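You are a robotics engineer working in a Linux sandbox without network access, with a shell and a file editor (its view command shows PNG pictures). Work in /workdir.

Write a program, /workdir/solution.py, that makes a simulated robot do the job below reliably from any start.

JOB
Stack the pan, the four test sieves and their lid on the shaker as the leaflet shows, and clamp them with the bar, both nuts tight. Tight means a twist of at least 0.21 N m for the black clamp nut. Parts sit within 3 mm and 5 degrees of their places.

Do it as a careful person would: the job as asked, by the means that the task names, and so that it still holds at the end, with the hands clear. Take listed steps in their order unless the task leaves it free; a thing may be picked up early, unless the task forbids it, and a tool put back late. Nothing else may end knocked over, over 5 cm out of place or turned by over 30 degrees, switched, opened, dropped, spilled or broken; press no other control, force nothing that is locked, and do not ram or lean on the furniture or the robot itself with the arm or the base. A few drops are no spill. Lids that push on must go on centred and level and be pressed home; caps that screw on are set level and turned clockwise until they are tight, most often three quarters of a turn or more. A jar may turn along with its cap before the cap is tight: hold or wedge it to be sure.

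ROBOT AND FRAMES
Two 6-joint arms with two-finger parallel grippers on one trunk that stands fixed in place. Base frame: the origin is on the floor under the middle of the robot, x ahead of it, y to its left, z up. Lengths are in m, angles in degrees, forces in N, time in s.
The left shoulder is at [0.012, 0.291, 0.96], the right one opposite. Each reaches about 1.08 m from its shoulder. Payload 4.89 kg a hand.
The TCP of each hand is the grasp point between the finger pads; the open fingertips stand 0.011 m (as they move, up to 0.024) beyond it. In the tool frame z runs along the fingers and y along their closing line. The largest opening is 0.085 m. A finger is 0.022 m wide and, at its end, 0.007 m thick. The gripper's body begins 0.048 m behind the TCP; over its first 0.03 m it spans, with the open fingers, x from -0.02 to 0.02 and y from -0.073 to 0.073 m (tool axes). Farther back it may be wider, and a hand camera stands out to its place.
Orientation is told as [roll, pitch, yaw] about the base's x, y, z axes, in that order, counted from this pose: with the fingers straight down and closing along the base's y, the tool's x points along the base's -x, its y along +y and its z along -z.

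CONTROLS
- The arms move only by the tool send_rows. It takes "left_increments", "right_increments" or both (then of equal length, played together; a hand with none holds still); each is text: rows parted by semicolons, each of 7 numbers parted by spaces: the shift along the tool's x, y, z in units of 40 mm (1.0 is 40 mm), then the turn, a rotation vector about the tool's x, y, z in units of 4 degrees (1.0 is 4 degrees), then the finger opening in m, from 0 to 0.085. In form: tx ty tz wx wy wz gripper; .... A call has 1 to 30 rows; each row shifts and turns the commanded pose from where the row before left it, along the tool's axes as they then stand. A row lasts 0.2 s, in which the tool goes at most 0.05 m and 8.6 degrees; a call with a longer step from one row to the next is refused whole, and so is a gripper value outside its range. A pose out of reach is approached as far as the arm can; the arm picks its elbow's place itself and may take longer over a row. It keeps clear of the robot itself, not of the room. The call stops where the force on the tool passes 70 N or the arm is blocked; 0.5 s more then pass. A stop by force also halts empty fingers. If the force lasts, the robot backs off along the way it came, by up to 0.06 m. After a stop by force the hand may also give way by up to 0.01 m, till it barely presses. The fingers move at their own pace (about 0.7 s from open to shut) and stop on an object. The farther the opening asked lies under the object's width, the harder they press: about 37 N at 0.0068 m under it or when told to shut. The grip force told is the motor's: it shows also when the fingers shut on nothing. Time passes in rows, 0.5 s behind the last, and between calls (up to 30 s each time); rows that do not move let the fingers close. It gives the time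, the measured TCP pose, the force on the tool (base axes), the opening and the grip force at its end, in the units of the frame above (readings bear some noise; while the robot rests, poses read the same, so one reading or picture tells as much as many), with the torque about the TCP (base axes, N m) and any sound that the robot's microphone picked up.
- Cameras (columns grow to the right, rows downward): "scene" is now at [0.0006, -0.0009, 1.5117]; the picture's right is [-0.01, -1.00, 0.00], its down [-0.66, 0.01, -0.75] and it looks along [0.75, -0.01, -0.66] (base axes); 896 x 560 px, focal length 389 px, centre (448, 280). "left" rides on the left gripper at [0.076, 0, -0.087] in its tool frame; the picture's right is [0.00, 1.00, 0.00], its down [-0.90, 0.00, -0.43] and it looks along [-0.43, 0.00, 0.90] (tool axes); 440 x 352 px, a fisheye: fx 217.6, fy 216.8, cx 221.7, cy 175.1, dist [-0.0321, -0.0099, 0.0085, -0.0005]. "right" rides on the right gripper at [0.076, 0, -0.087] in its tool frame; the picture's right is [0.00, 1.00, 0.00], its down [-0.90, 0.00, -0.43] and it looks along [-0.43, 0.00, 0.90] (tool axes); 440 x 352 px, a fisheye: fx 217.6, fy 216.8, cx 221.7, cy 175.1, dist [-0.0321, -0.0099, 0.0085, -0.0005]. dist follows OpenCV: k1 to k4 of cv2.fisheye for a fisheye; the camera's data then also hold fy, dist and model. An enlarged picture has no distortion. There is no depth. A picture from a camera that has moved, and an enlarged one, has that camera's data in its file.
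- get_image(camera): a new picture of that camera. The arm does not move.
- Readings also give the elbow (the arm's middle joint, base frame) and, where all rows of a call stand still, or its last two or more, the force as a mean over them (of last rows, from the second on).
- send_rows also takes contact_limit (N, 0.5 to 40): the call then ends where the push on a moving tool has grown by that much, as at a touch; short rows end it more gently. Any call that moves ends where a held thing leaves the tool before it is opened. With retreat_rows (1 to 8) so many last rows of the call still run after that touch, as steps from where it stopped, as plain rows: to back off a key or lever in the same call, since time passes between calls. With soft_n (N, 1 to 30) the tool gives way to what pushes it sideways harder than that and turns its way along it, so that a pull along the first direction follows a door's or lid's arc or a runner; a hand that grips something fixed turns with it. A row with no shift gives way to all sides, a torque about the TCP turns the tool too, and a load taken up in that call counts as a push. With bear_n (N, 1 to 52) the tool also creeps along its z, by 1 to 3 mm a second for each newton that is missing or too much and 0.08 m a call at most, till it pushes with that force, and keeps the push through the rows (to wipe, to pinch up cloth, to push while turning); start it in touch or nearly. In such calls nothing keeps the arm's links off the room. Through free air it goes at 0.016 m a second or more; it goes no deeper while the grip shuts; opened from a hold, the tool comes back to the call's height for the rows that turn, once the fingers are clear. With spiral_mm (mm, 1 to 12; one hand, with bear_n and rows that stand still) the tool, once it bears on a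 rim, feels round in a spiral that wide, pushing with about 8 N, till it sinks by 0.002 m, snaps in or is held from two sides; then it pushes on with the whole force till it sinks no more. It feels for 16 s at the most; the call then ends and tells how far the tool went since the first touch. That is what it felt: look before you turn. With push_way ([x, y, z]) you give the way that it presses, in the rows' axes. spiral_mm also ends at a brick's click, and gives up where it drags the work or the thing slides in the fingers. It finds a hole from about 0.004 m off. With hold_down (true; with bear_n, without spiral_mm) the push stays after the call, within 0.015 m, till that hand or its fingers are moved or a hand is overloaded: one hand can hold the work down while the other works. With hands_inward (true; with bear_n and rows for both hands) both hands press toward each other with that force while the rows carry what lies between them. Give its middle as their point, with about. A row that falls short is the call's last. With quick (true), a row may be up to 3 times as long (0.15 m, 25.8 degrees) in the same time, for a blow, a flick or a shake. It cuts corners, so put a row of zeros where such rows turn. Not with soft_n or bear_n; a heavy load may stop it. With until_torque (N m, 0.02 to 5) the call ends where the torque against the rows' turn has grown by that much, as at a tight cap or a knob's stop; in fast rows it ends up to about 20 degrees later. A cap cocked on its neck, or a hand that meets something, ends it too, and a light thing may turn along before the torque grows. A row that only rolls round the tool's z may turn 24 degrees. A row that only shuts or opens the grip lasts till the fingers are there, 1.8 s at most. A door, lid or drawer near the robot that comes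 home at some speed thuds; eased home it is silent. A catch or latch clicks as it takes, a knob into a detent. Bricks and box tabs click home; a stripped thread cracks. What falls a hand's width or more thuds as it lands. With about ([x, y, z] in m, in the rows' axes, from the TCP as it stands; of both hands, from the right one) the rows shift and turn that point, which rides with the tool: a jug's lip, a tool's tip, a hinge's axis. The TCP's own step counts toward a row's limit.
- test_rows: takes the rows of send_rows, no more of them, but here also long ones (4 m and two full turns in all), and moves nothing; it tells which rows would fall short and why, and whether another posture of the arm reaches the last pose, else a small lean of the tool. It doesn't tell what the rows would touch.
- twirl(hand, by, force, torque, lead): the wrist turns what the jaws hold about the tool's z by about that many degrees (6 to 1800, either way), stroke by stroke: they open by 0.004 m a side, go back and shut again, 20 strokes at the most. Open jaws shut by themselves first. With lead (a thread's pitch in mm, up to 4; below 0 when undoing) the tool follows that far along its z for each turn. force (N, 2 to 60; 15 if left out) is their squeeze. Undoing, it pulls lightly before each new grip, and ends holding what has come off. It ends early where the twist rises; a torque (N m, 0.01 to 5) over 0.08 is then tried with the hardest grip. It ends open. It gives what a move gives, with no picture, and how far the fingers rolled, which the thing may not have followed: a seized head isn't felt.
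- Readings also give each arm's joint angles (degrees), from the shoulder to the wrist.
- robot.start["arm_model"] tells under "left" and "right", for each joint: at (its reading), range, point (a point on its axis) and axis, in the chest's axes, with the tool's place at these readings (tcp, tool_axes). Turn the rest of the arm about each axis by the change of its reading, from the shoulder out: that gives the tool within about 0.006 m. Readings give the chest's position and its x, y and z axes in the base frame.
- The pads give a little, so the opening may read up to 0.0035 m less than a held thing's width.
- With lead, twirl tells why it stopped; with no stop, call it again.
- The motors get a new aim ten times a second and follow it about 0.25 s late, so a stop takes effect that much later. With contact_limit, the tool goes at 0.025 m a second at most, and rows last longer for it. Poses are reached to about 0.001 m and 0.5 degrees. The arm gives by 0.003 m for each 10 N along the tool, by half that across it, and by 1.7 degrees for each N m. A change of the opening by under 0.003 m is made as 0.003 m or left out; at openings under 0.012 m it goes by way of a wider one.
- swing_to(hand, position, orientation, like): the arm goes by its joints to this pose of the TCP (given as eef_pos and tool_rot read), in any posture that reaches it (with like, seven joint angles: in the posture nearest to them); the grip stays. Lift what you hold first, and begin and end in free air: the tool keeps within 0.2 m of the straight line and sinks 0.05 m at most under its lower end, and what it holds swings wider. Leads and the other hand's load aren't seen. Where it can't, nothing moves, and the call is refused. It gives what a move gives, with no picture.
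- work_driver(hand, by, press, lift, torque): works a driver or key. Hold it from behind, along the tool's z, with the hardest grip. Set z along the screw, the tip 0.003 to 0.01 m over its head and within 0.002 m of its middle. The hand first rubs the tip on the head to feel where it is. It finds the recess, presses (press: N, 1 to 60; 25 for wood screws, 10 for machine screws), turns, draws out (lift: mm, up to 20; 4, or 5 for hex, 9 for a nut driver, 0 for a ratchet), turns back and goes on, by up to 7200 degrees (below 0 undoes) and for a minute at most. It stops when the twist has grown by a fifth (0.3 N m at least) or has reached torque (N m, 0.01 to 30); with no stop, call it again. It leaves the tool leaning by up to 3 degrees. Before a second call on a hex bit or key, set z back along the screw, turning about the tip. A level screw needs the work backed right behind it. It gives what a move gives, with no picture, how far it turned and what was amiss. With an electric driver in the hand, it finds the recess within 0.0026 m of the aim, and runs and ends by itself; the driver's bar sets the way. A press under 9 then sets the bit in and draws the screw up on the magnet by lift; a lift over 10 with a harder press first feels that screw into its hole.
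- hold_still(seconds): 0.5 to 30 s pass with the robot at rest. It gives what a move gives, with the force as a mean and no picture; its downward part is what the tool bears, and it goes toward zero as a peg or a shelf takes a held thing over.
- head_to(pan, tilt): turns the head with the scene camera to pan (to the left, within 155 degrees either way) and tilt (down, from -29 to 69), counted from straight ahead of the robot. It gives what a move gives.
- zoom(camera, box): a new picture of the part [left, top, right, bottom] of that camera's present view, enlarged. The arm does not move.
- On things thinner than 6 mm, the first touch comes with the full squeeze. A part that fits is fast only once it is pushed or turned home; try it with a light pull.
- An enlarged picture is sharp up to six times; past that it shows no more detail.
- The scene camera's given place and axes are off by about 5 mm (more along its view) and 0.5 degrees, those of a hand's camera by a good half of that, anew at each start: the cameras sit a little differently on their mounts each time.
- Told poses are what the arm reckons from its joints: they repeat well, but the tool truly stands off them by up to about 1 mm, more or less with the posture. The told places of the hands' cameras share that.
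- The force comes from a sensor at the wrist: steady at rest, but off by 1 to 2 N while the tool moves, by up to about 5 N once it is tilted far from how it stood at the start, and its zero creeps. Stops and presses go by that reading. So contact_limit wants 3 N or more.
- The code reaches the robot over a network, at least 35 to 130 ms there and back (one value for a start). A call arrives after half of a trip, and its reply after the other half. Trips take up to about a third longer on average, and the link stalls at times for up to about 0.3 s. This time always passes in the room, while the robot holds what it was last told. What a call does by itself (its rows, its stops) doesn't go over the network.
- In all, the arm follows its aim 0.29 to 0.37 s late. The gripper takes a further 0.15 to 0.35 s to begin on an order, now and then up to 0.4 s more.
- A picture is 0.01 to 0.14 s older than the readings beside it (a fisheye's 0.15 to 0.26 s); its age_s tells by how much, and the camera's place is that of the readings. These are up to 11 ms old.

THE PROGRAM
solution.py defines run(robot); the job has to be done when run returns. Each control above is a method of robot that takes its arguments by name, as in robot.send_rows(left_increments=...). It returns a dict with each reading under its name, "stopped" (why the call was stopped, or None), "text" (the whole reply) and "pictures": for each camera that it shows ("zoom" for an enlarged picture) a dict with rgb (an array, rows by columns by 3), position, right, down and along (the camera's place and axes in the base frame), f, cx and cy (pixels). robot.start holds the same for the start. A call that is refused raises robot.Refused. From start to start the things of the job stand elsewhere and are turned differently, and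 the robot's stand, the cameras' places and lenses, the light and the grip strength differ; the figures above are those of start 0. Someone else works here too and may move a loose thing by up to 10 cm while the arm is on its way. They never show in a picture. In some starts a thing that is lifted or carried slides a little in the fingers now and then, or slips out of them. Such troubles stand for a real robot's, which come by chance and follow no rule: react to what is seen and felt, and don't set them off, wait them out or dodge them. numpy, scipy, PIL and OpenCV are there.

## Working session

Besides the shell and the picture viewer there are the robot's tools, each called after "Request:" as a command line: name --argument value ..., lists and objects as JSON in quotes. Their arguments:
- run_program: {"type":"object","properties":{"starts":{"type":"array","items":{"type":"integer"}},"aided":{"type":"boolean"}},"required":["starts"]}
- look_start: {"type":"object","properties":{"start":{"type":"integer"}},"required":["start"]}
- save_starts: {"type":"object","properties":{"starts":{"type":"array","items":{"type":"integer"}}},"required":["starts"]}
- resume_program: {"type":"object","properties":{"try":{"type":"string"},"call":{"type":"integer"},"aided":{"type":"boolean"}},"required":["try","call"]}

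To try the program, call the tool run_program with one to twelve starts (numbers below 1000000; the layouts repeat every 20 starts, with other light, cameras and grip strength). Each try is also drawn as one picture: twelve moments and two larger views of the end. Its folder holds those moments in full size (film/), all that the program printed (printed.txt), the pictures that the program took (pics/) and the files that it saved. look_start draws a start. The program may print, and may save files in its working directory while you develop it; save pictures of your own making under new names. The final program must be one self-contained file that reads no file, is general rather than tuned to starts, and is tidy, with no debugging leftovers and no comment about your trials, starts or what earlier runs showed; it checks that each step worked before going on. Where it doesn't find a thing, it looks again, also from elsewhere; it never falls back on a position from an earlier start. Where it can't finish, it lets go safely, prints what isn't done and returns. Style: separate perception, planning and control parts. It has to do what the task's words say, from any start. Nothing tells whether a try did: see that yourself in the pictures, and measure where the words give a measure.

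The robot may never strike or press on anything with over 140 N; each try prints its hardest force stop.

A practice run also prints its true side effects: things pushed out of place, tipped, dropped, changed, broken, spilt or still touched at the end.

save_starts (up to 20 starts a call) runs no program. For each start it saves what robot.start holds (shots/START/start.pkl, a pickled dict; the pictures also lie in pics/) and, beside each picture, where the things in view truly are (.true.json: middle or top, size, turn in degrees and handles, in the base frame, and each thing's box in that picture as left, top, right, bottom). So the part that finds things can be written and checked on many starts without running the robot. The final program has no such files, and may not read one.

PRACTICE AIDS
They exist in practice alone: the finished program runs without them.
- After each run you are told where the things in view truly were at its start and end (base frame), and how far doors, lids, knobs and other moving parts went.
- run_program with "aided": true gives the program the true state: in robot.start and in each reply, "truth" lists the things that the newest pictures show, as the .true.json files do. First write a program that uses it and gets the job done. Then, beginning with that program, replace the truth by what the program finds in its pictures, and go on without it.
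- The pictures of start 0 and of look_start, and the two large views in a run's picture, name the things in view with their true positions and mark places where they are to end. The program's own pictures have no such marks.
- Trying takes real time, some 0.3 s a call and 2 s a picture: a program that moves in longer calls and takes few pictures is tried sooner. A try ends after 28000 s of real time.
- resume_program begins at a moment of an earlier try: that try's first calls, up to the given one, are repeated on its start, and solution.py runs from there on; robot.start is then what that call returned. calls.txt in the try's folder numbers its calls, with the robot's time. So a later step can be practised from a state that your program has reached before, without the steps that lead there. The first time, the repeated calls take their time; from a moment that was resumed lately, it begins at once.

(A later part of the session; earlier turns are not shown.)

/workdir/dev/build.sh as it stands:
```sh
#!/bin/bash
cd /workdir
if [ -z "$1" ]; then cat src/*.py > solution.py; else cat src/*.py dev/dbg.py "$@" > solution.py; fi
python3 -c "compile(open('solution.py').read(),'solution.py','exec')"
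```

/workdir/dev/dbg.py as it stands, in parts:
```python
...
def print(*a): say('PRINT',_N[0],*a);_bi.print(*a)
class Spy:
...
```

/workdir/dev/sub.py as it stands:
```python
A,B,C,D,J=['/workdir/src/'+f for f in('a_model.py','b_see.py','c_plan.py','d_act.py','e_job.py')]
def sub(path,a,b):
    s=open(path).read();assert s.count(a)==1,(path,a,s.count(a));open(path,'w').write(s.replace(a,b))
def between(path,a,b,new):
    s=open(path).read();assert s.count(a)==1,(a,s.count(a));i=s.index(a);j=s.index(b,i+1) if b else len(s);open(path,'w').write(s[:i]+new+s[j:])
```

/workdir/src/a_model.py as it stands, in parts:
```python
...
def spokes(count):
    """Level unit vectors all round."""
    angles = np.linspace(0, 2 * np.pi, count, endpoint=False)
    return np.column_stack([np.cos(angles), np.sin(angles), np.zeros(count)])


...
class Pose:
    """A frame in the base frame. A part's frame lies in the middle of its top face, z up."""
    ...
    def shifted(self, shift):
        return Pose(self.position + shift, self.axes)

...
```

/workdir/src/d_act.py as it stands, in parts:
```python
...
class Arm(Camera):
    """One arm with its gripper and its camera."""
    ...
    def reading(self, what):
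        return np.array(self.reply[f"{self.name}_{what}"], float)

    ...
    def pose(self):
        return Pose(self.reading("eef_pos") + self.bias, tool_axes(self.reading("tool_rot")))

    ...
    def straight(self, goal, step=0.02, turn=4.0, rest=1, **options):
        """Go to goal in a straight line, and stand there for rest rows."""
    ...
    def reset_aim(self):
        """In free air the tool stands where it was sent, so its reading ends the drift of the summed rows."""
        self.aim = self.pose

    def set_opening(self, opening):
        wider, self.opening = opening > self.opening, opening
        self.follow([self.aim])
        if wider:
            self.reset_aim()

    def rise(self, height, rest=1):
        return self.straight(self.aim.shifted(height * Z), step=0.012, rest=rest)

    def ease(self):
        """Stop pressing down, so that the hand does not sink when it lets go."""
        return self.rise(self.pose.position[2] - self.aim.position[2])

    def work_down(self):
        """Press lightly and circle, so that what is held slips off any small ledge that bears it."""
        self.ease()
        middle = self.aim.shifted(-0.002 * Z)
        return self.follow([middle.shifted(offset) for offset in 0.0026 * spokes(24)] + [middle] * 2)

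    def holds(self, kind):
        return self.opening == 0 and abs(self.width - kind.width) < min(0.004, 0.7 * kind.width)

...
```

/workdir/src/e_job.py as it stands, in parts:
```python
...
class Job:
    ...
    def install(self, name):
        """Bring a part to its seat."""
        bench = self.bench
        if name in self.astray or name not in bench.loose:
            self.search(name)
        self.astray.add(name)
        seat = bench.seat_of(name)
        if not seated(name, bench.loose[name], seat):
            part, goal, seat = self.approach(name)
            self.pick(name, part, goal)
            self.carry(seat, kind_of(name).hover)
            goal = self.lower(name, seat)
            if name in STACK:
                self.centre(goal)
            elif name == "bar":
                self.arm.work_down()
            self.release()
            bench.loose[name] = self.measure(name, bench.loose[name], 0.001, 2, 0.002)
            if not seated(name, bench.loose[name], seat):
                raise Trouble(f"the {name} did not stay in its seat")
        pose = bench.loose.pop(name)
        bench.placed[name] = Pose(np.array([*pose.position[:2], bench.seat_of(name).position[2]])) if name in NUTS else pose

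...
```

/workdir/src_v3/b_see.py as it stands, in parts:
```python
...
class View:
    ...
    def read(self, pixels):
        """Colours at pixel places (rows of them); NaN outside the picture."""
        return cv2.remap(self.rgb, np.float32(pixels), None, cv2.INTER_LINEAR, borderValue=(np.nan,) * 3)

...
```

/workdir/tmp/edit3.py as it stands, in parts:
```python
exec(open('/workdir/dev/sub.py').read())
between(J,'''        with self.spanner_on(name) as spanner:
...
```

Request:
run_program --starts '[50,51,52,53,54,55,56,57,58,59,60,61]' --aided true

```text
start 50: the program ran to its end; ended at 419 s after 212 calls; force stops 0; side effects: none; picture: runs/029_start50/film.png
truly, at the start (base frame, m): steel catch pan middle [0.797, -0.156, 0.756], turned -95.0 degrees; blue test sieve middle [0.938, 0.452, 0.756], turned -111.0 degrees; green test sieve middle [0.905, -0.343, 0.756], turned -74.0 degrees; yellow test sieve middle [0.708, 0.312, 0.756], turned -109.0 degrees; red test sieve middle [0.906, 0.265, 0.756], turned -84.0 degrees; sieve lid middle [0.987, -0.134, 0.757], turned -67.0 degrees; clamp bar middle [0.748, 0.062, 0.758], turned -91.0 degrees; black clamp nut middle [0.646, 0.142, 0.748], turned 16.0 degrees; black clamp nut middle [0.658, -0.096, 0.748], turned 29.0 degrees
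truly, at the end (base frame, m): steel catch pan middle [0.876, 0.05, 0.81], turned -97.0 degrees; blue test sieve middle [0.876, 0.051, 0.835], turned -112.0 degrees; green test sieve middle [0.876, 0.05, 0.86], turned -74.0 degrees; yellow test sieve middle [0.876, 0.051, 0.885], turned -110.0 degrees; red test sieve middle [0.875, 0.05, 0.91], turned -86.0 degrees; sieve lid middle [0.875, 0.05, 0.936], turned -67.0 degrees; clamp bar middle [0.874, 0.051, 0.934], turned -90.0 degrees; black clamp nut middle [0.875, 0.124, 0.955], turned 18.0 degrees; black clamp nut middle [0.875, -0.024, 0.955], turned 29.0 degrees
the nut left is not tight; the nut right is not tight

start 51: the program ran to its end; ended at 437 s after 229 calls; force stops 0; side effects: none; picture: runs/029_start51/film.png
truly, at the start (base frame, m): steel catch pan middle [0.802, -0.173, 0.756], turned -91.0 degrees; blue test sieve middle [0.934, 0.412, 0.756], turned -108.0 degrees; green test sieve middle [0.897, -0.322, 0.756], turned -102.0 degrees; yellow test sieve middle [0.775, 0.411, 0.756], turned -99.0 degrees; red test sieve middle [0.891, 0.266, 0.756], turned -81.0 degrees; sieve lid middle [0.997, -0.156, 0.757], turned -62.0 degrees; clamp bar middle [0.728, 0.037, 0.758], turned -91.0 degrees; black clamp nut middle [0.67, 0.144, 0.748], turned 3.0 degrees; black clamp nut middle [0.657, -0.049, 0.748], turned -20.0 degrees
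truly, at the end (base frame, m): steel catch pan middle [0.875, 0.05, 0.81], turned -84.0 degrees; blue test sieve middle [0.876, 0.05, 0.835], turned -110.0 degrees; green test sieve middle [0.876, 0.05, 0.86], turned -102.0 degrees; yellow test sieve middle [0.875, 0.05, 0.885], turned -99.0 degrees; red test sieve middle [0.875, 0.05, 0.91], turned -79.0 degrees; sieve lid middle [0.875, 0.05, 0.936], turned -62.0 degrees; clamp bar middle [0.875, 0.049, 0.934], turned -90.0 degrees; black clamp nut middle [0.875, 0.124, 0.955], turned 1.0 degrees; black clamp nut middle [0.875, -0.024, 0.955], turned -21.0 degrees
the left hand did not get there: stopped in row 8 (left hand): the held thing left the tool; the commanded pose is now the measured one; trying again
the nut left is not tight; the nut right is not tight

start 52: the program ran to its end; ended at 418 s after 215 calls; force stops 0; side effects: none; picture: runs/029_start52/film.png
truly, at the start (base frame, m): steel catch pan middle [0.798, -0.161, 0.756], turned -82.0 degrees; blue test sieve middle [0.904, 0.426, 0.756], turned -93.0 degrees; green test sieve middle [0.788, -0.324, 0.756], turned -100.0 degrees; yellow test sieve middle [0.714, 0.375, 0.756], turned -103.0 degrees; red test sieve middle [0.873, 0.288, 0.756], turned -95.0 degrees; sieve lid middle [0.945, -0.193, 0.757], turned -121.0 degrees; clamp bar middle [0.696, 0.028, 0.758], turned -118.0 degrees; black clamp nut middle [0.756, 0.203, 0.748], turned 25.0 degrees; black clamp nut middle [0.671, -0.105, 0.748], turned -10.0 degrees; bar rest middle [0.696, 0.028, 0.746], turned -118.0 degrees
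truly, at the end (base frame, m): steel catch pan middle [0.875, 0.05, 0.81], turned -82.0 degrees; blue test sieve middle [0.875, 0.051, 0.835], turned -93.0 degrees; green test sieve middle [0.876, 0.05, 0.86], turned -100.0 degrees; yellow test sieve middle [0.876, 0.05, 0.885], turned -102.0 degrees; red test sieve middle [0.875, 0.049, 0.91], turned -95.0 degrees; sieve lid middle [0.875, 0.05, 0.936], turned -121.0 degrees; clamp bar middle [0.876, 0.051, 0.934], turned -90.0 degrees; black clamp nut middle [0.875, 0.124, 0.955], turned 24.0 degrees; black clamp nut middle [0.875, -0.024, 0.955], turned -10.0 degrees
the nut left is not tight; the nut right is not tight

start 53: the program ran to its end; ended at 418 s after 215 calls; force stops 0; side effects: none; picture: runs/029_start53/film.png
truly, at the start (base frame, m): steel catch pan middle [0.794, -0.166, 0.756], turned -73.0 degrees; blue test sieve middle [0.904, 0.429, 0.756], turned -97.0 degrees; green test sieve middle [0.887, -0.323, 0.756], turned -69.0 degrees; yellow test sieve middle [0.727, 0.408, 0.756], turned -88.0 degrees; red test sieve middle [0.924, 0.247, 0.756], turned -76.0 degrees; sieve lid middle [0.987, -0.184, 0.757], turned -87.0 degrees; clamp bar middle [0.712, 0.031, 0.758], turned -119.0 degrees; black clamp nut middle [0.638, 0.154, 0.748], turned -1.0 degrees; black clamp nut middle [0.693, -0.117, 0.748], turned -4.0 degrees; bar rest middle [0.712, 0.031, 0.746], turned -119.0 degrees
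truly, at the end (base frame, m): steel catch pan middle [0.875, 0.05, 0.81], turned -76.0 degrees; blue test sieve middle [0.875, 0.051, 0.835], turned -100.0 degrees; green test sieve middle [0.875, 0.05, 0.86], turned -66.0 degrees; yellow test sieve middle [0.875, 0.05, 0.885], turned -91.0 degrees; red test sieve middle [0.875, 0.051, 0.91], turned -78.0 degrees; sieve lid middle [0.875, 0.05, 0.936], turned -87.0 degrees; clamp bar middle [0.875, 0.05, 0.934], turned -90.0 degrees; black clamp nut middle [0.875, 0.124, 0.955], turned -2.0 degrees; black clamp nut middle [0.875, -0.024, 0.955], turned -3.0 degrees
the nut left is not tight; the nut right is not tight

start 54: the program ran to its end; ended at 408 s after 212 calls; force stops 0; side effects: none; picture: runs/029_start54/film.png
truly, at the start (base frame, m): steel catch pan middle [0.809, -0.163, 0.756], turned -90.0 degrees; blue test sieve middle [0.913, 0.43, 0.756], turned -104.0 degrees; green test sieve middle [0.908, -0.329, 0.756], turned -88.0 degrees; yellow test sieve middle [0.737, 0.42, 0.756], turned -62.0 degrees; red test sieve middle [0.895, 0.268, 0.756], turned -82.0 degrees; sieve lid middle [1.026, -0.102, 0.757], turned -103.0 degrees; clamp bar middle [0.708, 0.017, 0.758], turned -92.0 degrees; black clamp nut middle [0.642, 0.182, 0.748], turned -9.0 degrees; black clamp nut middle [0.704, -0.142, 0.748], turned -18.0 degrees
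truly, at the end (base frame, m): steel catch pan middle [0.875, 0.051, 0.81], turned -88.0 degrees; blue test sieve middle [0.875, 0.052, 0.835], turned -102.0 degrees; green test sieve middle [0.875, 0.051, 0.86], turned -78.0 degrees; yellow test sieve middle [0.875, 0.05, 0.885], turned -66.0 degrees; red test sieve middle [0.875, 0.05, 0.91], turned -82.0 degrees; sieve lid middle [0.875, 0.05, 0.936], turned -103.0 degrees; clamp bar middle [0.875, 0.05, 0.934], turned -90.0 degrees; black clamp nut middle [0.875, 0.124, 0.955], turned -8.0 degrees; black clamp nut middle [0.875, -0.024, 0.955], turned -20.0 degrees
the nut left is not tight; the nut right is not tight

start 55: the program ran to its end; ended at 414 s after 209 calls; force stops 0; side effects: none; picture: runs/029_start55/film.png
truly, at the start (base frame, m): steel catch pan middle [0.792, -0.174, 0.756], turned -95.0 degrees; blue test sieve middle [0.928, 0.432, 0.756], turned -127.0 degrees; green test sieve middle [0.872, -0.32, 0.756], turned -85.0 degrees; yellow test sieve middle [0.706, 0.393, 0.756], turned -100.0 degrees; red test sieve middle [0.935, 0.249, 0.756], turned -93.0 degrees; sieve lid middle [1.012, -0.123, 0.757], turned -106.0 degrees; clamp bar middle [0.673, 0.023, 0.758], turned -102.0 degrees; black clamp nut middle [0.825, 0.246, 0.748], turned 28.0 degrees; black clamp nut middle [0.683, -0.161, 0.748], turned -32.0 degrees
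truly, at the end (base frame, m): steel catch pan middle [0.875, 0.05, 0.81], turned -98.0 degrees; blue test sieve middle [0.875, 0.05, 0.835], turned -129.0 degrees; green test sieve middle [0.875, 0.05, 0.86], turned -83.0 degrees; yellow test sieve middle [0.875, 0.05, 0.885], turned -104.0 degrees; red test sieve middle [0.875, 0.05, 0.91], turned -97.0 degrees; sieve lid middle [0.875, 0.05, 0.936], turned -106.0 degrees; clamp bar middle [0.875, 0.05, 0.934], turned -90.0 degrees; black clamp nut middle [0.875, 0.124, 0.955], turned 25.0 degrees; black clamp nut middle [0.875, -0.024, 0.955], turned -28.0 degrees
the nut left is not tight; the nut right is not tight

start 56: the program ran to its end; ended at 402 s after 209 calls; force stops 0; side effects: none; picture: runs/029_start56/film.png
truly, at the start (base frame, m): steel catch pan middle [0.794, -0.162, 0.756], turned -75.0 degrees; blue test sieve middle [0.933, 0.451, 0.756], turned -76.0 degrees; green test sieve middle [0.849, -0.347, 0.756], turned -92.0 degrees; yellow test sieve middle [0.705, 0.386, 0.756], turned -98.0 degrees; red test sieve middle [0.872, 0.274, 0.756], turned -63.0 degrees; sieve lid middle [1.039, -0.144, 0.757], turned -115.0 degrees; clamp bar middle [0.696, 0.038, 0.758], turned -80.0 degrees; black clamp nut middle [0.678, 0.228, 0.748], turned 2.0 degrees; black clamp nut middle [0.687, -0.163, 0.748], turned 3.0 degrees
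truly, at the end (base frame, m): steel catch pan middle [0.875, 0.05, 0.81], turned -74.0 degrees; blue test sieve middle [0.875, 0.051, 0.835], turned -75.0 degrees; green test sieve middle [0.875, 0.051, 0.86], turned -92.0 degrees; yellow test sieve middle [0.876, 0.051, 0.885], turned -97.0 degrees; red test sieve middle [0.876, 0.051, 0.91], turned -63.0 degrees; sieve lid middle [0.876, 0.051, 0.936], turned -115.0 degrees; clamp bar middle [0.876, 0.051, 0.934], turned -90.0 degrees; black clamp nut middle [0.875, 0.124, 0.955], turned 1.0 degrees; black clamp nut middle [0.875, -0.024, 0.955], turned 5.0 degrees
the nut left is not tight; the nut right is not tight

start 57: the program ran to its end; ended at 410 s after 212 calls; force stops 0; side effects: none; picture: runs/029_start57/film.png
truly, at the start (base frame, m): steel catch pan middle [0.799, -0.168, 0.756], turned -97.0 degrees; blue test sieve middle [0.916, 0.424, 0.756], turned -82.0 degrees; green test sieve middle [0.938, -0.344, 0.756], turned -118.0 degrees; yellow test sieve middle [0.747, 0.41, 0.756], turned -97.0 degrees; red test sieve middle [0.873, 0.271, 0.756], turned -81.0 degrees; sieve lid middle [0.999, -0.162, 0.757], turned -123.0 degrees; clamp bar middle [0.717, 0.017, 0.758], turned -66.0 degrees; black clamp nut middle [0.732, 0.253, 0.748], turned 23.0 degrees; black clamp nut middle [0.694, -0.171, 0.748], turned -17.0 degrees
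truly, at the end (base frame, m): steel catch pan middle [0.875, 0.05, 0.81], turned -97.0 degrees; blue test sieve middle [0.876, 0.05, 0.835], turned -84.0 degrees; green test sieve middle [0.875, 0.05, 0.86], turned -118.0 degrees; yellow test sieve middle [0.876, 0.05, 0.885], turned -98.0 degrees; red test sieve middle [0.876, 0.05, 0.91], turned -83.0 degrees; sieve lid middle [0.876, 0.05, 0.936], turned -123.0 degrees; clamp bar middle [0.876, 0.051, 0.935], turned -90.0 degrees; black clamp nut middle [0.875, 0.124, 0.955], turned 22.0 degrees; black clamp nut middle [0.875, -0.024, 0.955], turned -19.0 degrees
the nut left is not tight; the nut right is not tight

start 58: the program ran to its end; ended at 455 s after 246 calls; force stops 0; side effects: none; picture: runs/029_start58/film.png
truly, at the start (base frame, m): steel catch pan middle [0.793, -0.178, 0.756], turned -88.0 degrees; blue test sieve middle [0.919, 0.427, 0.756], turned -113.0 degrees; green test sieve middle [0.904, -0.33, 0.756], turned -108.0 degrees; yellow test sieve middle [0.74, 0.418, 0.756], turned -73.0 degrees; red test sieve middle [0.903, 0.257, 0.756], turned -62.0 degrees; sieve lid middle [0.987, -0.18, 0.757], turned -100.0 degrees; clamp bar middle [0.685, 0.052, 0.758], turned -80.0 degrees; black clamp nut middle [0.779, 0.25, 0.748], turned 13.0 degrees; black clamp nut middle [0.757, -0.038, 0.748], turned 15.0 degrees
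truly, at the end (base frame, m): steel catch pan middle [0.875, 0.051, 0.81], turned -87.0 degrees; blue test sieve middle [0.876, 0.051, 0.835], turned -112.0 degrees; green test sieve middle [0.876, 0.05, 0.86], turned -109.0 degrees; yellow test sieve middle [0.876, 0.05, 0.885], turned -72.0 degrees; red test sieve middle [0.876, 0.05, 0.91], turned -60.0 degrees; sieve lid middle [0.876, 0.05, 0.936], turned -98.0 degrees; clamp bar middle [0.875, 0.05, 0.934], turned -90.0 degrees; black clamp nut middle [0.875, 0.124, 0.955], turned 14.0 degrees; black clamp nut middle [0.875, -0.024, 0.955], turned 12.0 degrees
the lid has slipped out of the fingers; trying again
the bar has slipped out of the fingers; trying again
the nut left is not tight; the nut right is not tight

start 59: the program ran to its end; ended at 394 s after 212 calls; force stops 0; side effects: none; picture: runs/029_start59/film.png
truly, at the start (base frame, m): steel catch pan middle [0.797, -0.158, 0.756], turned -91.0 degrees; blue test sieve middle [0.916, 0.411, 0.756], turned -106.0 degrees; green test sieve middle [0.806, -0.305, 0.756], turned -77.0 degrees; yellow test sieve middle [0.72, 0.395, 0.756], turned -99.0 degrees; red test sieve middle [0.856, 0.254, 0.756], turned -74.0 degrees; sieve lid middle [1.02, -0.11, 0.757], turned -113.0 degrees; clamp bar middle [0.697, 0.074, 0.758], turned -59.0 degrees; black clamp nut middle [0.719, 0.208, 0.748], turned -14.0 degrees; black clamp nut middle [0.655, -0.11, 0.748], turned -23.0 degrees
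truly, at the end (base frame, m): steel catch pan middle [0.875, 0.05, 0.81], turned -92.0 degrees; blue test sieve middle [0.876, 0.05, 0.835], turned -109.0 degrees; green test sieve middle [0.876, 0.049, 0.86], turned -76.0 degrees; yellow test sieve middle [0.876, 0.05, 0.885], turned -101.0 degrees; red test sieve middle [0.874, 0.05, 0.91], turned -75.0 degrees; sieve lid middle [0.875, 0.05, 0.936], turned -113.0 degrees; clamp bar middle [0.875, 0.051, 0.934], turned -90.0 degrees; black clamp nut middle [0.875, 0.124, 0.955], turned -11.0 degrees; black clamp nut middle [0.875, -0.024, 0.955], turned -22.0 degrees
the nut left is not tight; the nut right is not tight

start 60: the program ran to its end; ended at 493 s after 245 calls; force stops 0; side effects: none; picture: runs/029_start60/film.png
truly, at the start (base frame, m): steel catch pan middle [0.812, -0.174, 0.756], turned -88.0 degrees; blue test sieve middle [0.943, 0.441, 0.756], turned -90.0 degrees; green test sieve middle [0.849, -0.339, 0.756], turned -100.0 degrees; yellow test sieve middle [0.695, 0.302, 0.756], turned -99.0 degrees; red test sieve middle [0.927, 0.305, 0.756], turned -97.0 degrees; sieve lid middle [0.994, -0.167, 0.757], turned -74.0 degrees; clamp bar middle [0.696, 0.059, 0.758], turned -107.0 degrees; black clamp nut middle [0.795, 0.263, 0.748], turned 6.0 degrees; black clamp nut middle [0.655, -0.09, 0.748], turned 26.0 degrees; bar rest middle [0.696, 0.059, 0.746], turned -107.0 degrees
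truly, at the end (base frame, m): steel catch pan middle [0.876, 0.05, 0.81], turned -90.0 degrees; blue test sieve middle [0.876, 0.05, 0.835], turned -93.0 degrees; green test sieve middle [0.876, 0.05, 0.86], turned -100.0 degrees; yellow test sieve middle [0.876, 0.051, 0.885], turned -103.0 degrees; red test sieve middle [0.876, 0.05, 0.91], turned -101.0 degrees; sieve lid middle [0.875, 0.05, 0.936], turned -67.0 degrees; clamp bar middle [0.875, 0.049, 0.934], turned -90.0 degrees; black clamp nut middle [0.875, 0.124, 0.955], turned 6.0 degrees; black clamp nut middle [0.875, -0.024, 0.955], turned 26.0 degrees
the yellow has slipped out of the fingers; trying again
the right hand did not get there: stopped in row 8 (right hand): the held thing left the tool; the commanded pose is now the measured one; trying again
the nut left is not tight; the nut right is not tight

start 61: the program ran to its end; ended at 406 s after 212 calls; force stops 0; side effects: none; picture: runs/029_start61/film.png
truly, at the start (base frame, m): steel catch pan middle [0.8, -0.167, 0.756], turned -79.0 degrees; blue test sieve middle [0.916, 0.447, 0.756], turned -108.0 degrees; green test sieve middle [0.883, -0.35, 0.756], turned -120.0 degrees; yellow test sieve middle [0.696, 0.401, 0.756], turned -71.0 degrees; red test sieve middle [0.929, 0.255, 0.756], turned -86.0 degrees; sieve lid middle [1.041, -0.139, 0.757], turned -92.0 degrees; clamp bar middle [0.721, 0.031, 0.758], turned -69.0 degrees; black clamp nut middle [0.72, 0.186, 0.748], turned 24.0 degrees; black clamp nut middle [0.702, -0.133, 0.748], turned -7.0 degrees
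truly, at the end (base frame, m): steel catch pan middle [0.875, 0.05, 0.81], turned -78.0 degrees; blue test sieve middle [0.876, 0.051, 0.835], turned -108.0 degrees; green test sieve middle [0.876, 0.05, 0.86], turned -120.0 degrees; yellow test sieve middle [0.875, 0.051, 0.885], turned -72.0 degrees; red test sieve middle [0.875, 0.051, 0.91], turned -86.0 degrees; sieve lid middle [0.875, 0.05, 0.936], turned -92.0 degrees; clamp bar middle [0.875, 0.051, 0.934], turned -90.0 degrees; black clamp nut middle [0.875, 0.124, 0.955], turned 24.0 degrees; black clamp nut middle [0.875, -0.024, 0.955], turned -7.0 degrees
the nut left is not tight; the nut right is not tight
```

```bash
cd /workdir && sed -n '/== install bar/,/== install nut left/p' runs/029_start57/log.txt | tail -20 | cut -c1-200; echo; for f in runs/0{19,23,26,28,29}*/log.txt; do grep -B3 -E "PRINT.*(left the tool|slipped)" $f | grep -E "^ #|PRINT" | tail -n 40 | awk -v f=${f:5:11} '/^ #/{l=$0} /PRINT/{print f, substr(l,1,62), "|", substr($0,7,50)}'; done
```

```text
  held 163 bar at [0.8729 0.05   0.9819] d [-0.5 -0.3  0.3] [ 0.2 -0.1  0.1] lean 0.5 sup 0.71 err [-2.1  0.  -2.1] tilt 1
 #164 319.0 send l n4  [0.8744, 0.0584, 0.995] [0.6, -19.7, -90.5] F [-0.9, 0.4, -0.1] T [0.08, -0.11, 0.05] w 0.038 30.1 
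   aim [ 0.6  0.4 -0.3] [ 0.  -0.   0.2] 
 #165 324.1 send l n22 {'contact_limit': 8} [0.8751, 0.0596, 0.9567] [0.6, -20.0, -90.4] F [-0.5, -1.3, 4.9] T [-0.07, 0.01, 0.08] w 0.038 30.0 
   aim [-0.1 -0.8 -3. ] [ 0.3 -0.   0.1] 
  held 166 bar at [0.8737 0.0508 0.9392] d [ 0.1 -0.   0.3] [ 0.4  0.2 -0.1] lean 0.2 sup 0.65 err [-1.3 -0.2  0.2] tilt 1
SEAT 166 bar [-0.2 -0.7  0.3] lean 0.2 True
 #167 325.8 send l n2  [0.8751, 0.0595, 0.957] [0.6, -19.7, -90.5] F [-0.7, -0.4, 0.4] T [0.1, -0.07, 0.07] w 0.038 29.9 
   aim [-0.1 -0.7 -0.3] [ 0.  -0.   0.2] 
 #168 331.7 send l n26  [0.8753, 0.0591, 0.9566] [0.5, -19.8, -90.4] F [0.2, -0.6, 4.3] T [-0.01, -0.05, 0.07] w 0.038 29.7 
   aim [-0.3 -0.3 -1.9] [ 0.1 -0.1  0.1] 
 #169 332.8 send l n2  [0.8751, 0.0596, 0.9567] [0.6, -19.8, -90.4] F [-0.9, -0.7, -0.2] T [-0.03, -0.04, 0.06] w 0.038 29.6 
   aim [-0.1 -0.8 -0.1] [ 0.1 -0.   0.1] 
 #170 334.1 send l n1  [0.8753, 0.0596, 0.9572] [0.6, -19.8, -90.4] F [-0.9, 0.5, 1.9] T [0.03, -0.12, 0.05] w 0.0604 0.0 
   aim [-0.3 -0.8 -0.6] [ 0.1 -0.   0.1] 
 #171 336.1 send l n6  [0.8746, 0.0597, 1.0026] [0.6, -19.8, -90.4] F [-0.8, 0.7, 0.7] T [-0.04, -0.12, 0.04] w 0.0604 0.1 
   aim [ 0.7 -0.1 -0.4] [0. 0. 0.] 
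  fit 172 bar at [0.874  0.051  0.9395] d [0.1 0.6 0.4] [-0.3  1.8 -0. ] lean 2.1 sup 0.66 err [-2.   0.  -0.5] tilt 2
SEAT 172 bar [-0.5 -0.9  0.6] lean 2.1 True
== install nut left from call 172

019_start32  #153 301.9 send l n15  [0.7194, 0.0393, 0.9119] [0.1, 19.9, 6 | 153 the left hand did not get there: stopped in ro
023_start35  #56 115.3 send l n5  [0.8791, 0.4406, 0.8234] [-0.1, 4.9, 82. | 56 the blue has slipped out of the fingers; trying
023_start38  #38 87.3 send l n5  [0.7432, -0.1705, 0.8228] [-0.2, 5.0, 82. | 38 the pan has slipped out of the fingers; trying 
023_start38  #100 210.3 send r n5  [0.8526, -0.325, 0.8265] [0.0, 10.1, -9 | 100 the green has slipped out of the fingers; tryi
023_start38  #116 240.4 send r n26  [0.7835, -0.1795, 0.8682] [0.3, 9.3, - | 116 the right hand did not get there: stopped in r
023_start38  #151 308.3 send l n22  [0.7237, 0.3295, 0.8664] [-0.2, 5.1, 5 | 151 the left hand did not get there: stopped in ro
026_start33  #100 208.8 send l n5  [0.6859, 0.4341, 0.823] [0.0, 4.9, 59.9 | 100 the yellow has slipped out of the fingers; try
026_start33  #117 239.1 send l n22  [0.7193, 0.2951, 0.8754] [-0.3, 4.9, 6 | 117 the left hand did not get there: stopped in ro
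026_start37  #185 345.0 send l n16  [0.7783, 0.1836, 0.9162] [-0.3, -4.4,  | 185 the left hand did not get there: stopped in ro
026_start37  #283 583.8 send r n5  [0.69, -0.1748, 0.8132] [0.2, -15.0, 52 | 283 the nut right has slipped out of the fingers; 
028_start34  #78 170.0 send r n5  [0.8568, -0.3253, 0.8245] [-0.4, 10.0, - | 78 the green has slipped out of the fingers; tryin
028_start34  #95 201.6 send r n27  [0.7904, -0.172, 0.8705] [-0.2, 10.3, - | 95 the right hand did not get there: stopped in ro
029_start51  #121 236.1 send l n21  [0.7315, 0.2816, 0.9029] [-0.4, 4.9, 4 | 121 the left hand did not get there: stopped in ro
029_start58  #142 268.9 send r n5  [0.9803, -0.1833, 0.8256] [-0.4, -20.0, | 142 the lid has slipped out of the fingers; trying
029_start58  #178 331.1 send l n5  [0.6815, 0.0625, 0.8252] [0.1, 19.7, 99 | 178 the bar has slipped out of the fingers; trying
029_start60  #101 222.7 send l n5  [0.6514, 0.3349, 0.824] [-0.3, 4.9, 52. | 101 the yellow has slipped out of the fingers; try
029_start60  #157 322.6 send r n24  [0.9463, -0.1696, 0.9783] [0.4, -20.0, | 157 the right hand did not get there: stopped in r
```

```bash
cd /workdir && python3 - <<'E'
exec(open('dev/sub.py').read())
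between(D,"    def work_down(self):","    def holds(",'''    def settle_in_play(self):
        """Feel how far the held part can go to each side and set it down in the middle, where it catches on nothing."""
        self.ease()
        start, ends = self.aim, []
        for offset in 0.0026 * spokes(4):
            self.straight(start.shifted(offset))
            ends.append(self.pose.position)
        middle = Pose(np.mean(ends, 0), start.axes)
        self.straight(middle)
        self.reset_aim()
        self.straight(middle)
        self.rise(-0.003)

''')
sub(J,"self.arm.work_down()","self.arm.settle_in_play()")
E
cat > dev/e14.py <<'E'

def run(robot):
    robot.start['pictures']=robot.get_image(camera='left')['pictures']
    r=Spy(robot);a=Arm(r,'left');a.opening=0
    def tr(s):
        r.get_image(camera='left');_bi.print(s,[(t['centre'],t['tilt']) for t in r.truth if t['name'] in('clamp bar','sieve lid')],a.reading('force'),a.pose.position)
    a.aim=a.aim.shifted(-.003*Z)
    tr('start');a.settle_in_play();tr('worked');a.ease();a.set_opening(.06);tr('open');a.rise(.03);tr('up')
E
dev/build.sh dev/e14.py
```

```text
(no output)
```

Request:
resume_program --try "029_start57" --call 166 --aided true

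```text
start 57: the program ran to its end; ended at 338 s after 16 calls; force stops 0; side effects: none; picture: runs/030_start57/film.png
truly, at the start (base frame, m): steel catch pan middle [0.799, -0.168, 0.756], turned -97.0 degrees; blue test sieve middle [0.916, 0.424, 0.756], turned -82.0 degrees; green test sieve middle [0.938, -0.344, 0.756], turned -118.0 degrees; yellow test sieve middle [0.747, 0.41, 0.756], turned -97.0 degrees; red test sieve middle [0.873, 0.271, 0.756], turned -81.0 degrees; sieve lid middle [0.999, -0.162, 0.757], turned -123.0 degrees; clamp bar middle [0.717, 0.017, 0.758], turned -66.0 degrees; black clamp nut middle [0.732, 0.253, 0.748], turned 23.0 degrees; black clamp nut middle [0.694, -0.171, 0.748], turned -17.0 degrees
truly, at the end (base frame, m): steel catch pan middle [0.875, 0.05, 0.81], turned -97.0 degrees; blue test sieve middle [0.876, 0.05, 0.835], turned -84.0 degrees; green test sieve middle [0.875, 0.05, 0.86], turned -118.0 degrees; yellow test sieve middle [0.876, 0.05, 0.885], turned -98.0 degrees; red test sieve middle [0.876, 0.05, 0.91], turned -83.0 degrees; sieve lid middle [0.876, 0.05, 0.936], turned -123.0 degrees; clamp bar middle [0.875, 0.051, 0.934], turned -90.0 degrees; black clamp nut middle [0.732, 0.253, 0.748], turned 23.0 degrees; black clamp nut middle [0.694, -0.171, 0.748], turned -17.0 degrees; bar rest middle [0.717, 0.017, 0.746], turned -66.0 degrees; leaflet middle [1.142, 0.362, 0.873], turned -90.0 degrees
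start [([0.876, 0.05, 0.936], 0), ([0.875, 0.051, 0.934], 1)] [-0.6 -1.4  5.1] [0.8749 0.0597 0.9568]
worked [([0.876, 0.05, 0.936], 0), ([0.875, 0.051, 0.934], 1)] [-0.5  0.4  4.9] [0.8747 0.0598 0.9567]
open [([0.876, 0.05, 0.936], 0), ([0.875, 0.051, 0.934], 0)] [-0.9  1.2  1.9] [0.8747 0.0597 0.9571]
up [([0.876, 0.05, 0.936], 0), ([0.875, 0.051, 0.934], 0)] [-0.6  0.3  1.1] [0.8746 0.0597 0.9871]
```

Request:
resume_program --try "026_start37" --call 169 --aided true

```text
start 37: the program ran to its end; ended at 332 s after 16 calls; force stops 0; side effects: none; picture: runs/031_start37/film.png
truly, at the start (base frame, m): steel catch pan middle [0.799, -0.168, 0.756], turned -97.0 degrees; blue test sieve middle [0.916, 0.424, 0.756], turned -82.0 degrees; green test sieve middle [0.938, -0.344, 0.756], turned -118.0 degrees; yellow test sieve middle [0.747, 0.41, 0.756], turned -97.0 degrees; red test sieve middle [0.873, 0.271, 0.756], turned -81.0 degrees; sieve lid middle [0.999, -0.162, 0.757], turned -123.0 degrees; clamp bar middle [0.717, 0.017, 0.758], turned -66.0 degrees; black clamp nut middle [0.732, 0.253, 0.748], turned 23.0 degrees; black clamp nut middle [0.694, -0.171, 0.748], turned -17.0 degrees
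truly, at the end (base frame, m): steel catch pan middle [0.875, 0.05, 0.81], turned -88.0 degrees; blue test sieve middle [0.875, 0.049, 0.835], turned -82.0 degrees; green test sieve middle [0.875, 0.05, 0.86], turned -118.0 degrees; yellow test sieve middle [0.876, 0.05, 0.885], turned -94.0 degrees; red test sieve middle [0.875, 0.05, 0.91], turned -80.0 degrees; sieve lid middle [0.876, 0.049, 0.936], turned -123.0 degrees; clamp bar middle [0.875, 0.051, 0.935], turned -90.0 degrees; black clamp nut middle [0.732, 0.253, 0.748], turned 23.0 degrees; black clamp nut middle [0.694, -0.171, 0.748], turned -17.0 degrees; bar rest middle [0.717, 0.017, 0.746], turned -66.0 degrees; leaflet middle [1.142, 0.362, 0.873], turned -90.0 degrees
start [([0.876, 0.049, 0.936], 0), ([0.875, 0.051, 0.935], 0)] [ 0.4 -3.8  1.3] [0.875  0.0602 0.9568]
worked [([0.876, 0.049, 0.936], 0), ([0.875, 0.051, 0.935], 0)] [ 0.2 -3.5  3.2] [0.875  0.0602 0.9568]
open [([0.876, 0.049, 0.936], 0), ([0.875, 0.051, 0.935], 0)] [ 0.6 -0.7 -0.1] [0.875  0.0612 0.9568]
up [([0.876, 0.049, 0.936], 0), ([0.875, 0.051, 0.935], 0)] [ 0.4 -1.1 -0.6] [0.8751 0.0604 0.9862]
```

```bash
cd /workdir && grep "^ #" runs/030*/log.txt runs/031*/log.txt -h | cut -c1-110
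```

```text
 #2 325.4 send l n2  [0.8749, 0.0596, 0.9571] [0.6, -19.7, -90.5] F [-0.6, -0.6, 0.3] T [0.11, -0.08, 0.07] w 
 #3 326.6 send l n2  [0.8757, 0.0594, 0.9571] [0.1, -19.6, -90.3] F [-7.9, 1.8, 0.0] T [0.02, 0.02, 0.12] w 0.
 #4 327.7 send l n2  [0.8748, 0.0597, 0.957] [0.7, -19.9, -90.3] F [1.1, -5.3, -1.7] T [-0.12, -0.13, 0.21] w 
 #5 328.8 send l n2  [0.8737, 0.0595, 0.9574] [0.8, -19.7, -90.4] F [1.6, 0.0, -0.7] T [-0.04, -0.18, 0.15] w 
 #6 330.0 send l n2  [0.8753, 0.058, 0.9572] [0.5, -19.5, -90.5] F [-1.9, 3.6, -0.3] T [0.08, -0.09, 0.01] w 0
 #7 331.1 send l n2  [0.8752, 0.0587, 0.9576] [0.6, -19.7, -90.5] F [-1.2, 0.3, -0.3] T [0.05, -0.16, 0.09] w 
 #8 332.2 send l n2  [0.8752, 0.0597, 0.9572] [0.6, -19.7, -90.5] F [-0.8, -0.4, -0.5] T [0.04, -0.1, 0.06] w 
 #9 333.4 send l n2  [0.8747, 0.0598, 0.9567] [0.6, -20.0, -90.4] F [-0.5, 0.4, 4.9] T [0.07, -0.05, 0.06] w 0
 #11 334.6 send l n2  [0.8747, 0.0597, 0.957] [0.6, -20.0, -90.4] F [-0.8, 0.9, -0.1] T [-0.01, -0.11, 0.06] w
 #12 335.9 send l n1  [0.8747, 0.0597, 0.9571] [0.6, -20.0, -90.4] F [-0.9, 1.2, 1.9] T [-0.03, -0.12, 0.07] w
 #14 337.4 send l n4  [0.8746, 0.0597, 0.9871] [0.6, -20.0, -90.4] F [-0.6, 0.3, 1.1] T [0.02, -0.07, 0.05] w 
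 #2 320.2 send l n2  [0.875, 0.0602, 0.9568] [0.2, -19.7, -89.7] F [0.7, -3.8, -2.3] T [-0.01, 0.02, -0.03] w 
 #3 321.3 send l n2  [0.8764, 0.06, 0.9569] [-0.2, -19.7, -89.8] F [-5.9, -2.4, -1.8] T [-0.02, 0.16, -0.16] w
 #4 322.4 send l n2  [0.8754, 0.0602, 0.957] [0.3, -19.9, -89.9] F [3.4, -10.1, -2.8] T [-0.09, 0.05, -0.06] w
 #5 323.4 send l n2  [0.8741, 0.0602, 0.9572] [0.3, -19.8, -90.0] F [3.9, -3.8, -3.0] T [-0.11, 0.02, -0.17] w
 #6 324.5 send l n2  [0.8751, 0.0593, 0.9575] [0.2, -19.5, -89.6] F [0.5, -0.6, -1.7] T [0.07, 0.07, -0.02] w 
 #7 325.6 send l n2  [0.8758, 0.0602, 0.958] [0.2, -19.7, -89.7] F [0.7, -3.6, -1.1] T [0.02, 0.06, -0.02] w 0
 #8 326.6 send l n2  [0.8751, 0.0602, 0.9575] [0.2, -19.7, -89.7] F [1.2, -3.8, -1.2] T [0.05, 0.12, -0.06] w 
 #9 327.7 send l n2  [0.875, 0.0602, 0.9568] [0.3, -19.8, -89.7] F [0.2, -3.5, 3.2] T [0.02, 0.1, -0.03] w 0.0
 #11 328.8 send l n2  [0.8751, 0.0602, 0.9568] [0.2, -19.8, -89.7] F [1.1, -3.3, -0.7] T [-0.05, 0.1, -0.06] w
 #12 330.1 send l n1  [0.875, 0.0612, 0.9568] [0.2, -19.8, -89.7] F [0.6, -0.7, -0.1] T [0.07, 0.08, -0.03] w 
 #14 331.6 send l n4  [0.8751, 0.0604, 0.9862] [0.2, -19.8, -89.7] F [0.4, -1.1, -0.6] T [0.09, 0.06, -0.02] w
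```

```bash
cd /workdir; ls; wc -l src/*.py; cat dev/build.sh; cat dev/e14.py
```

```text
dev
pics
runs
shots
solution.py
src
src_v1
src_v2
src_v3
start0
tmp
  178 src/a_model.py
  358 src/b_see.py
  264 src/c_plan.py
  218 src/d_act.py
  423 src/e_job.py
 1441 total
#!/bin/bash
cd /workdir
if [ -z "$1" ]; then cat src/*.py > solution.py; else cat src/*.py dev/dbg.py "$@" > solution.py; fi
python3 -c "compile(open('solution.py').read(),'solution.py','exec')"

def run(robot):
    robot.start['pictures']=robot.get_image(camera='left')['pictures']
    r=Spy(robot);a=Arm(r,'left');a.opening=0
    def tr(s):
        r.get_image(camera='left');_bi.print(s,[(t['centre'],t['tilt']) for t in r.truth if t['name'] in('clamp bar','sieve lid')],a.reading('force'),a.pose.position)
    a.aim=a.aim.shifted(-.003*Z)
    tr('start');a.settle_in_play();tr('worked');a.ease();a.set_opening(.06);tr('open');a.rise(.03);tr('up')
```

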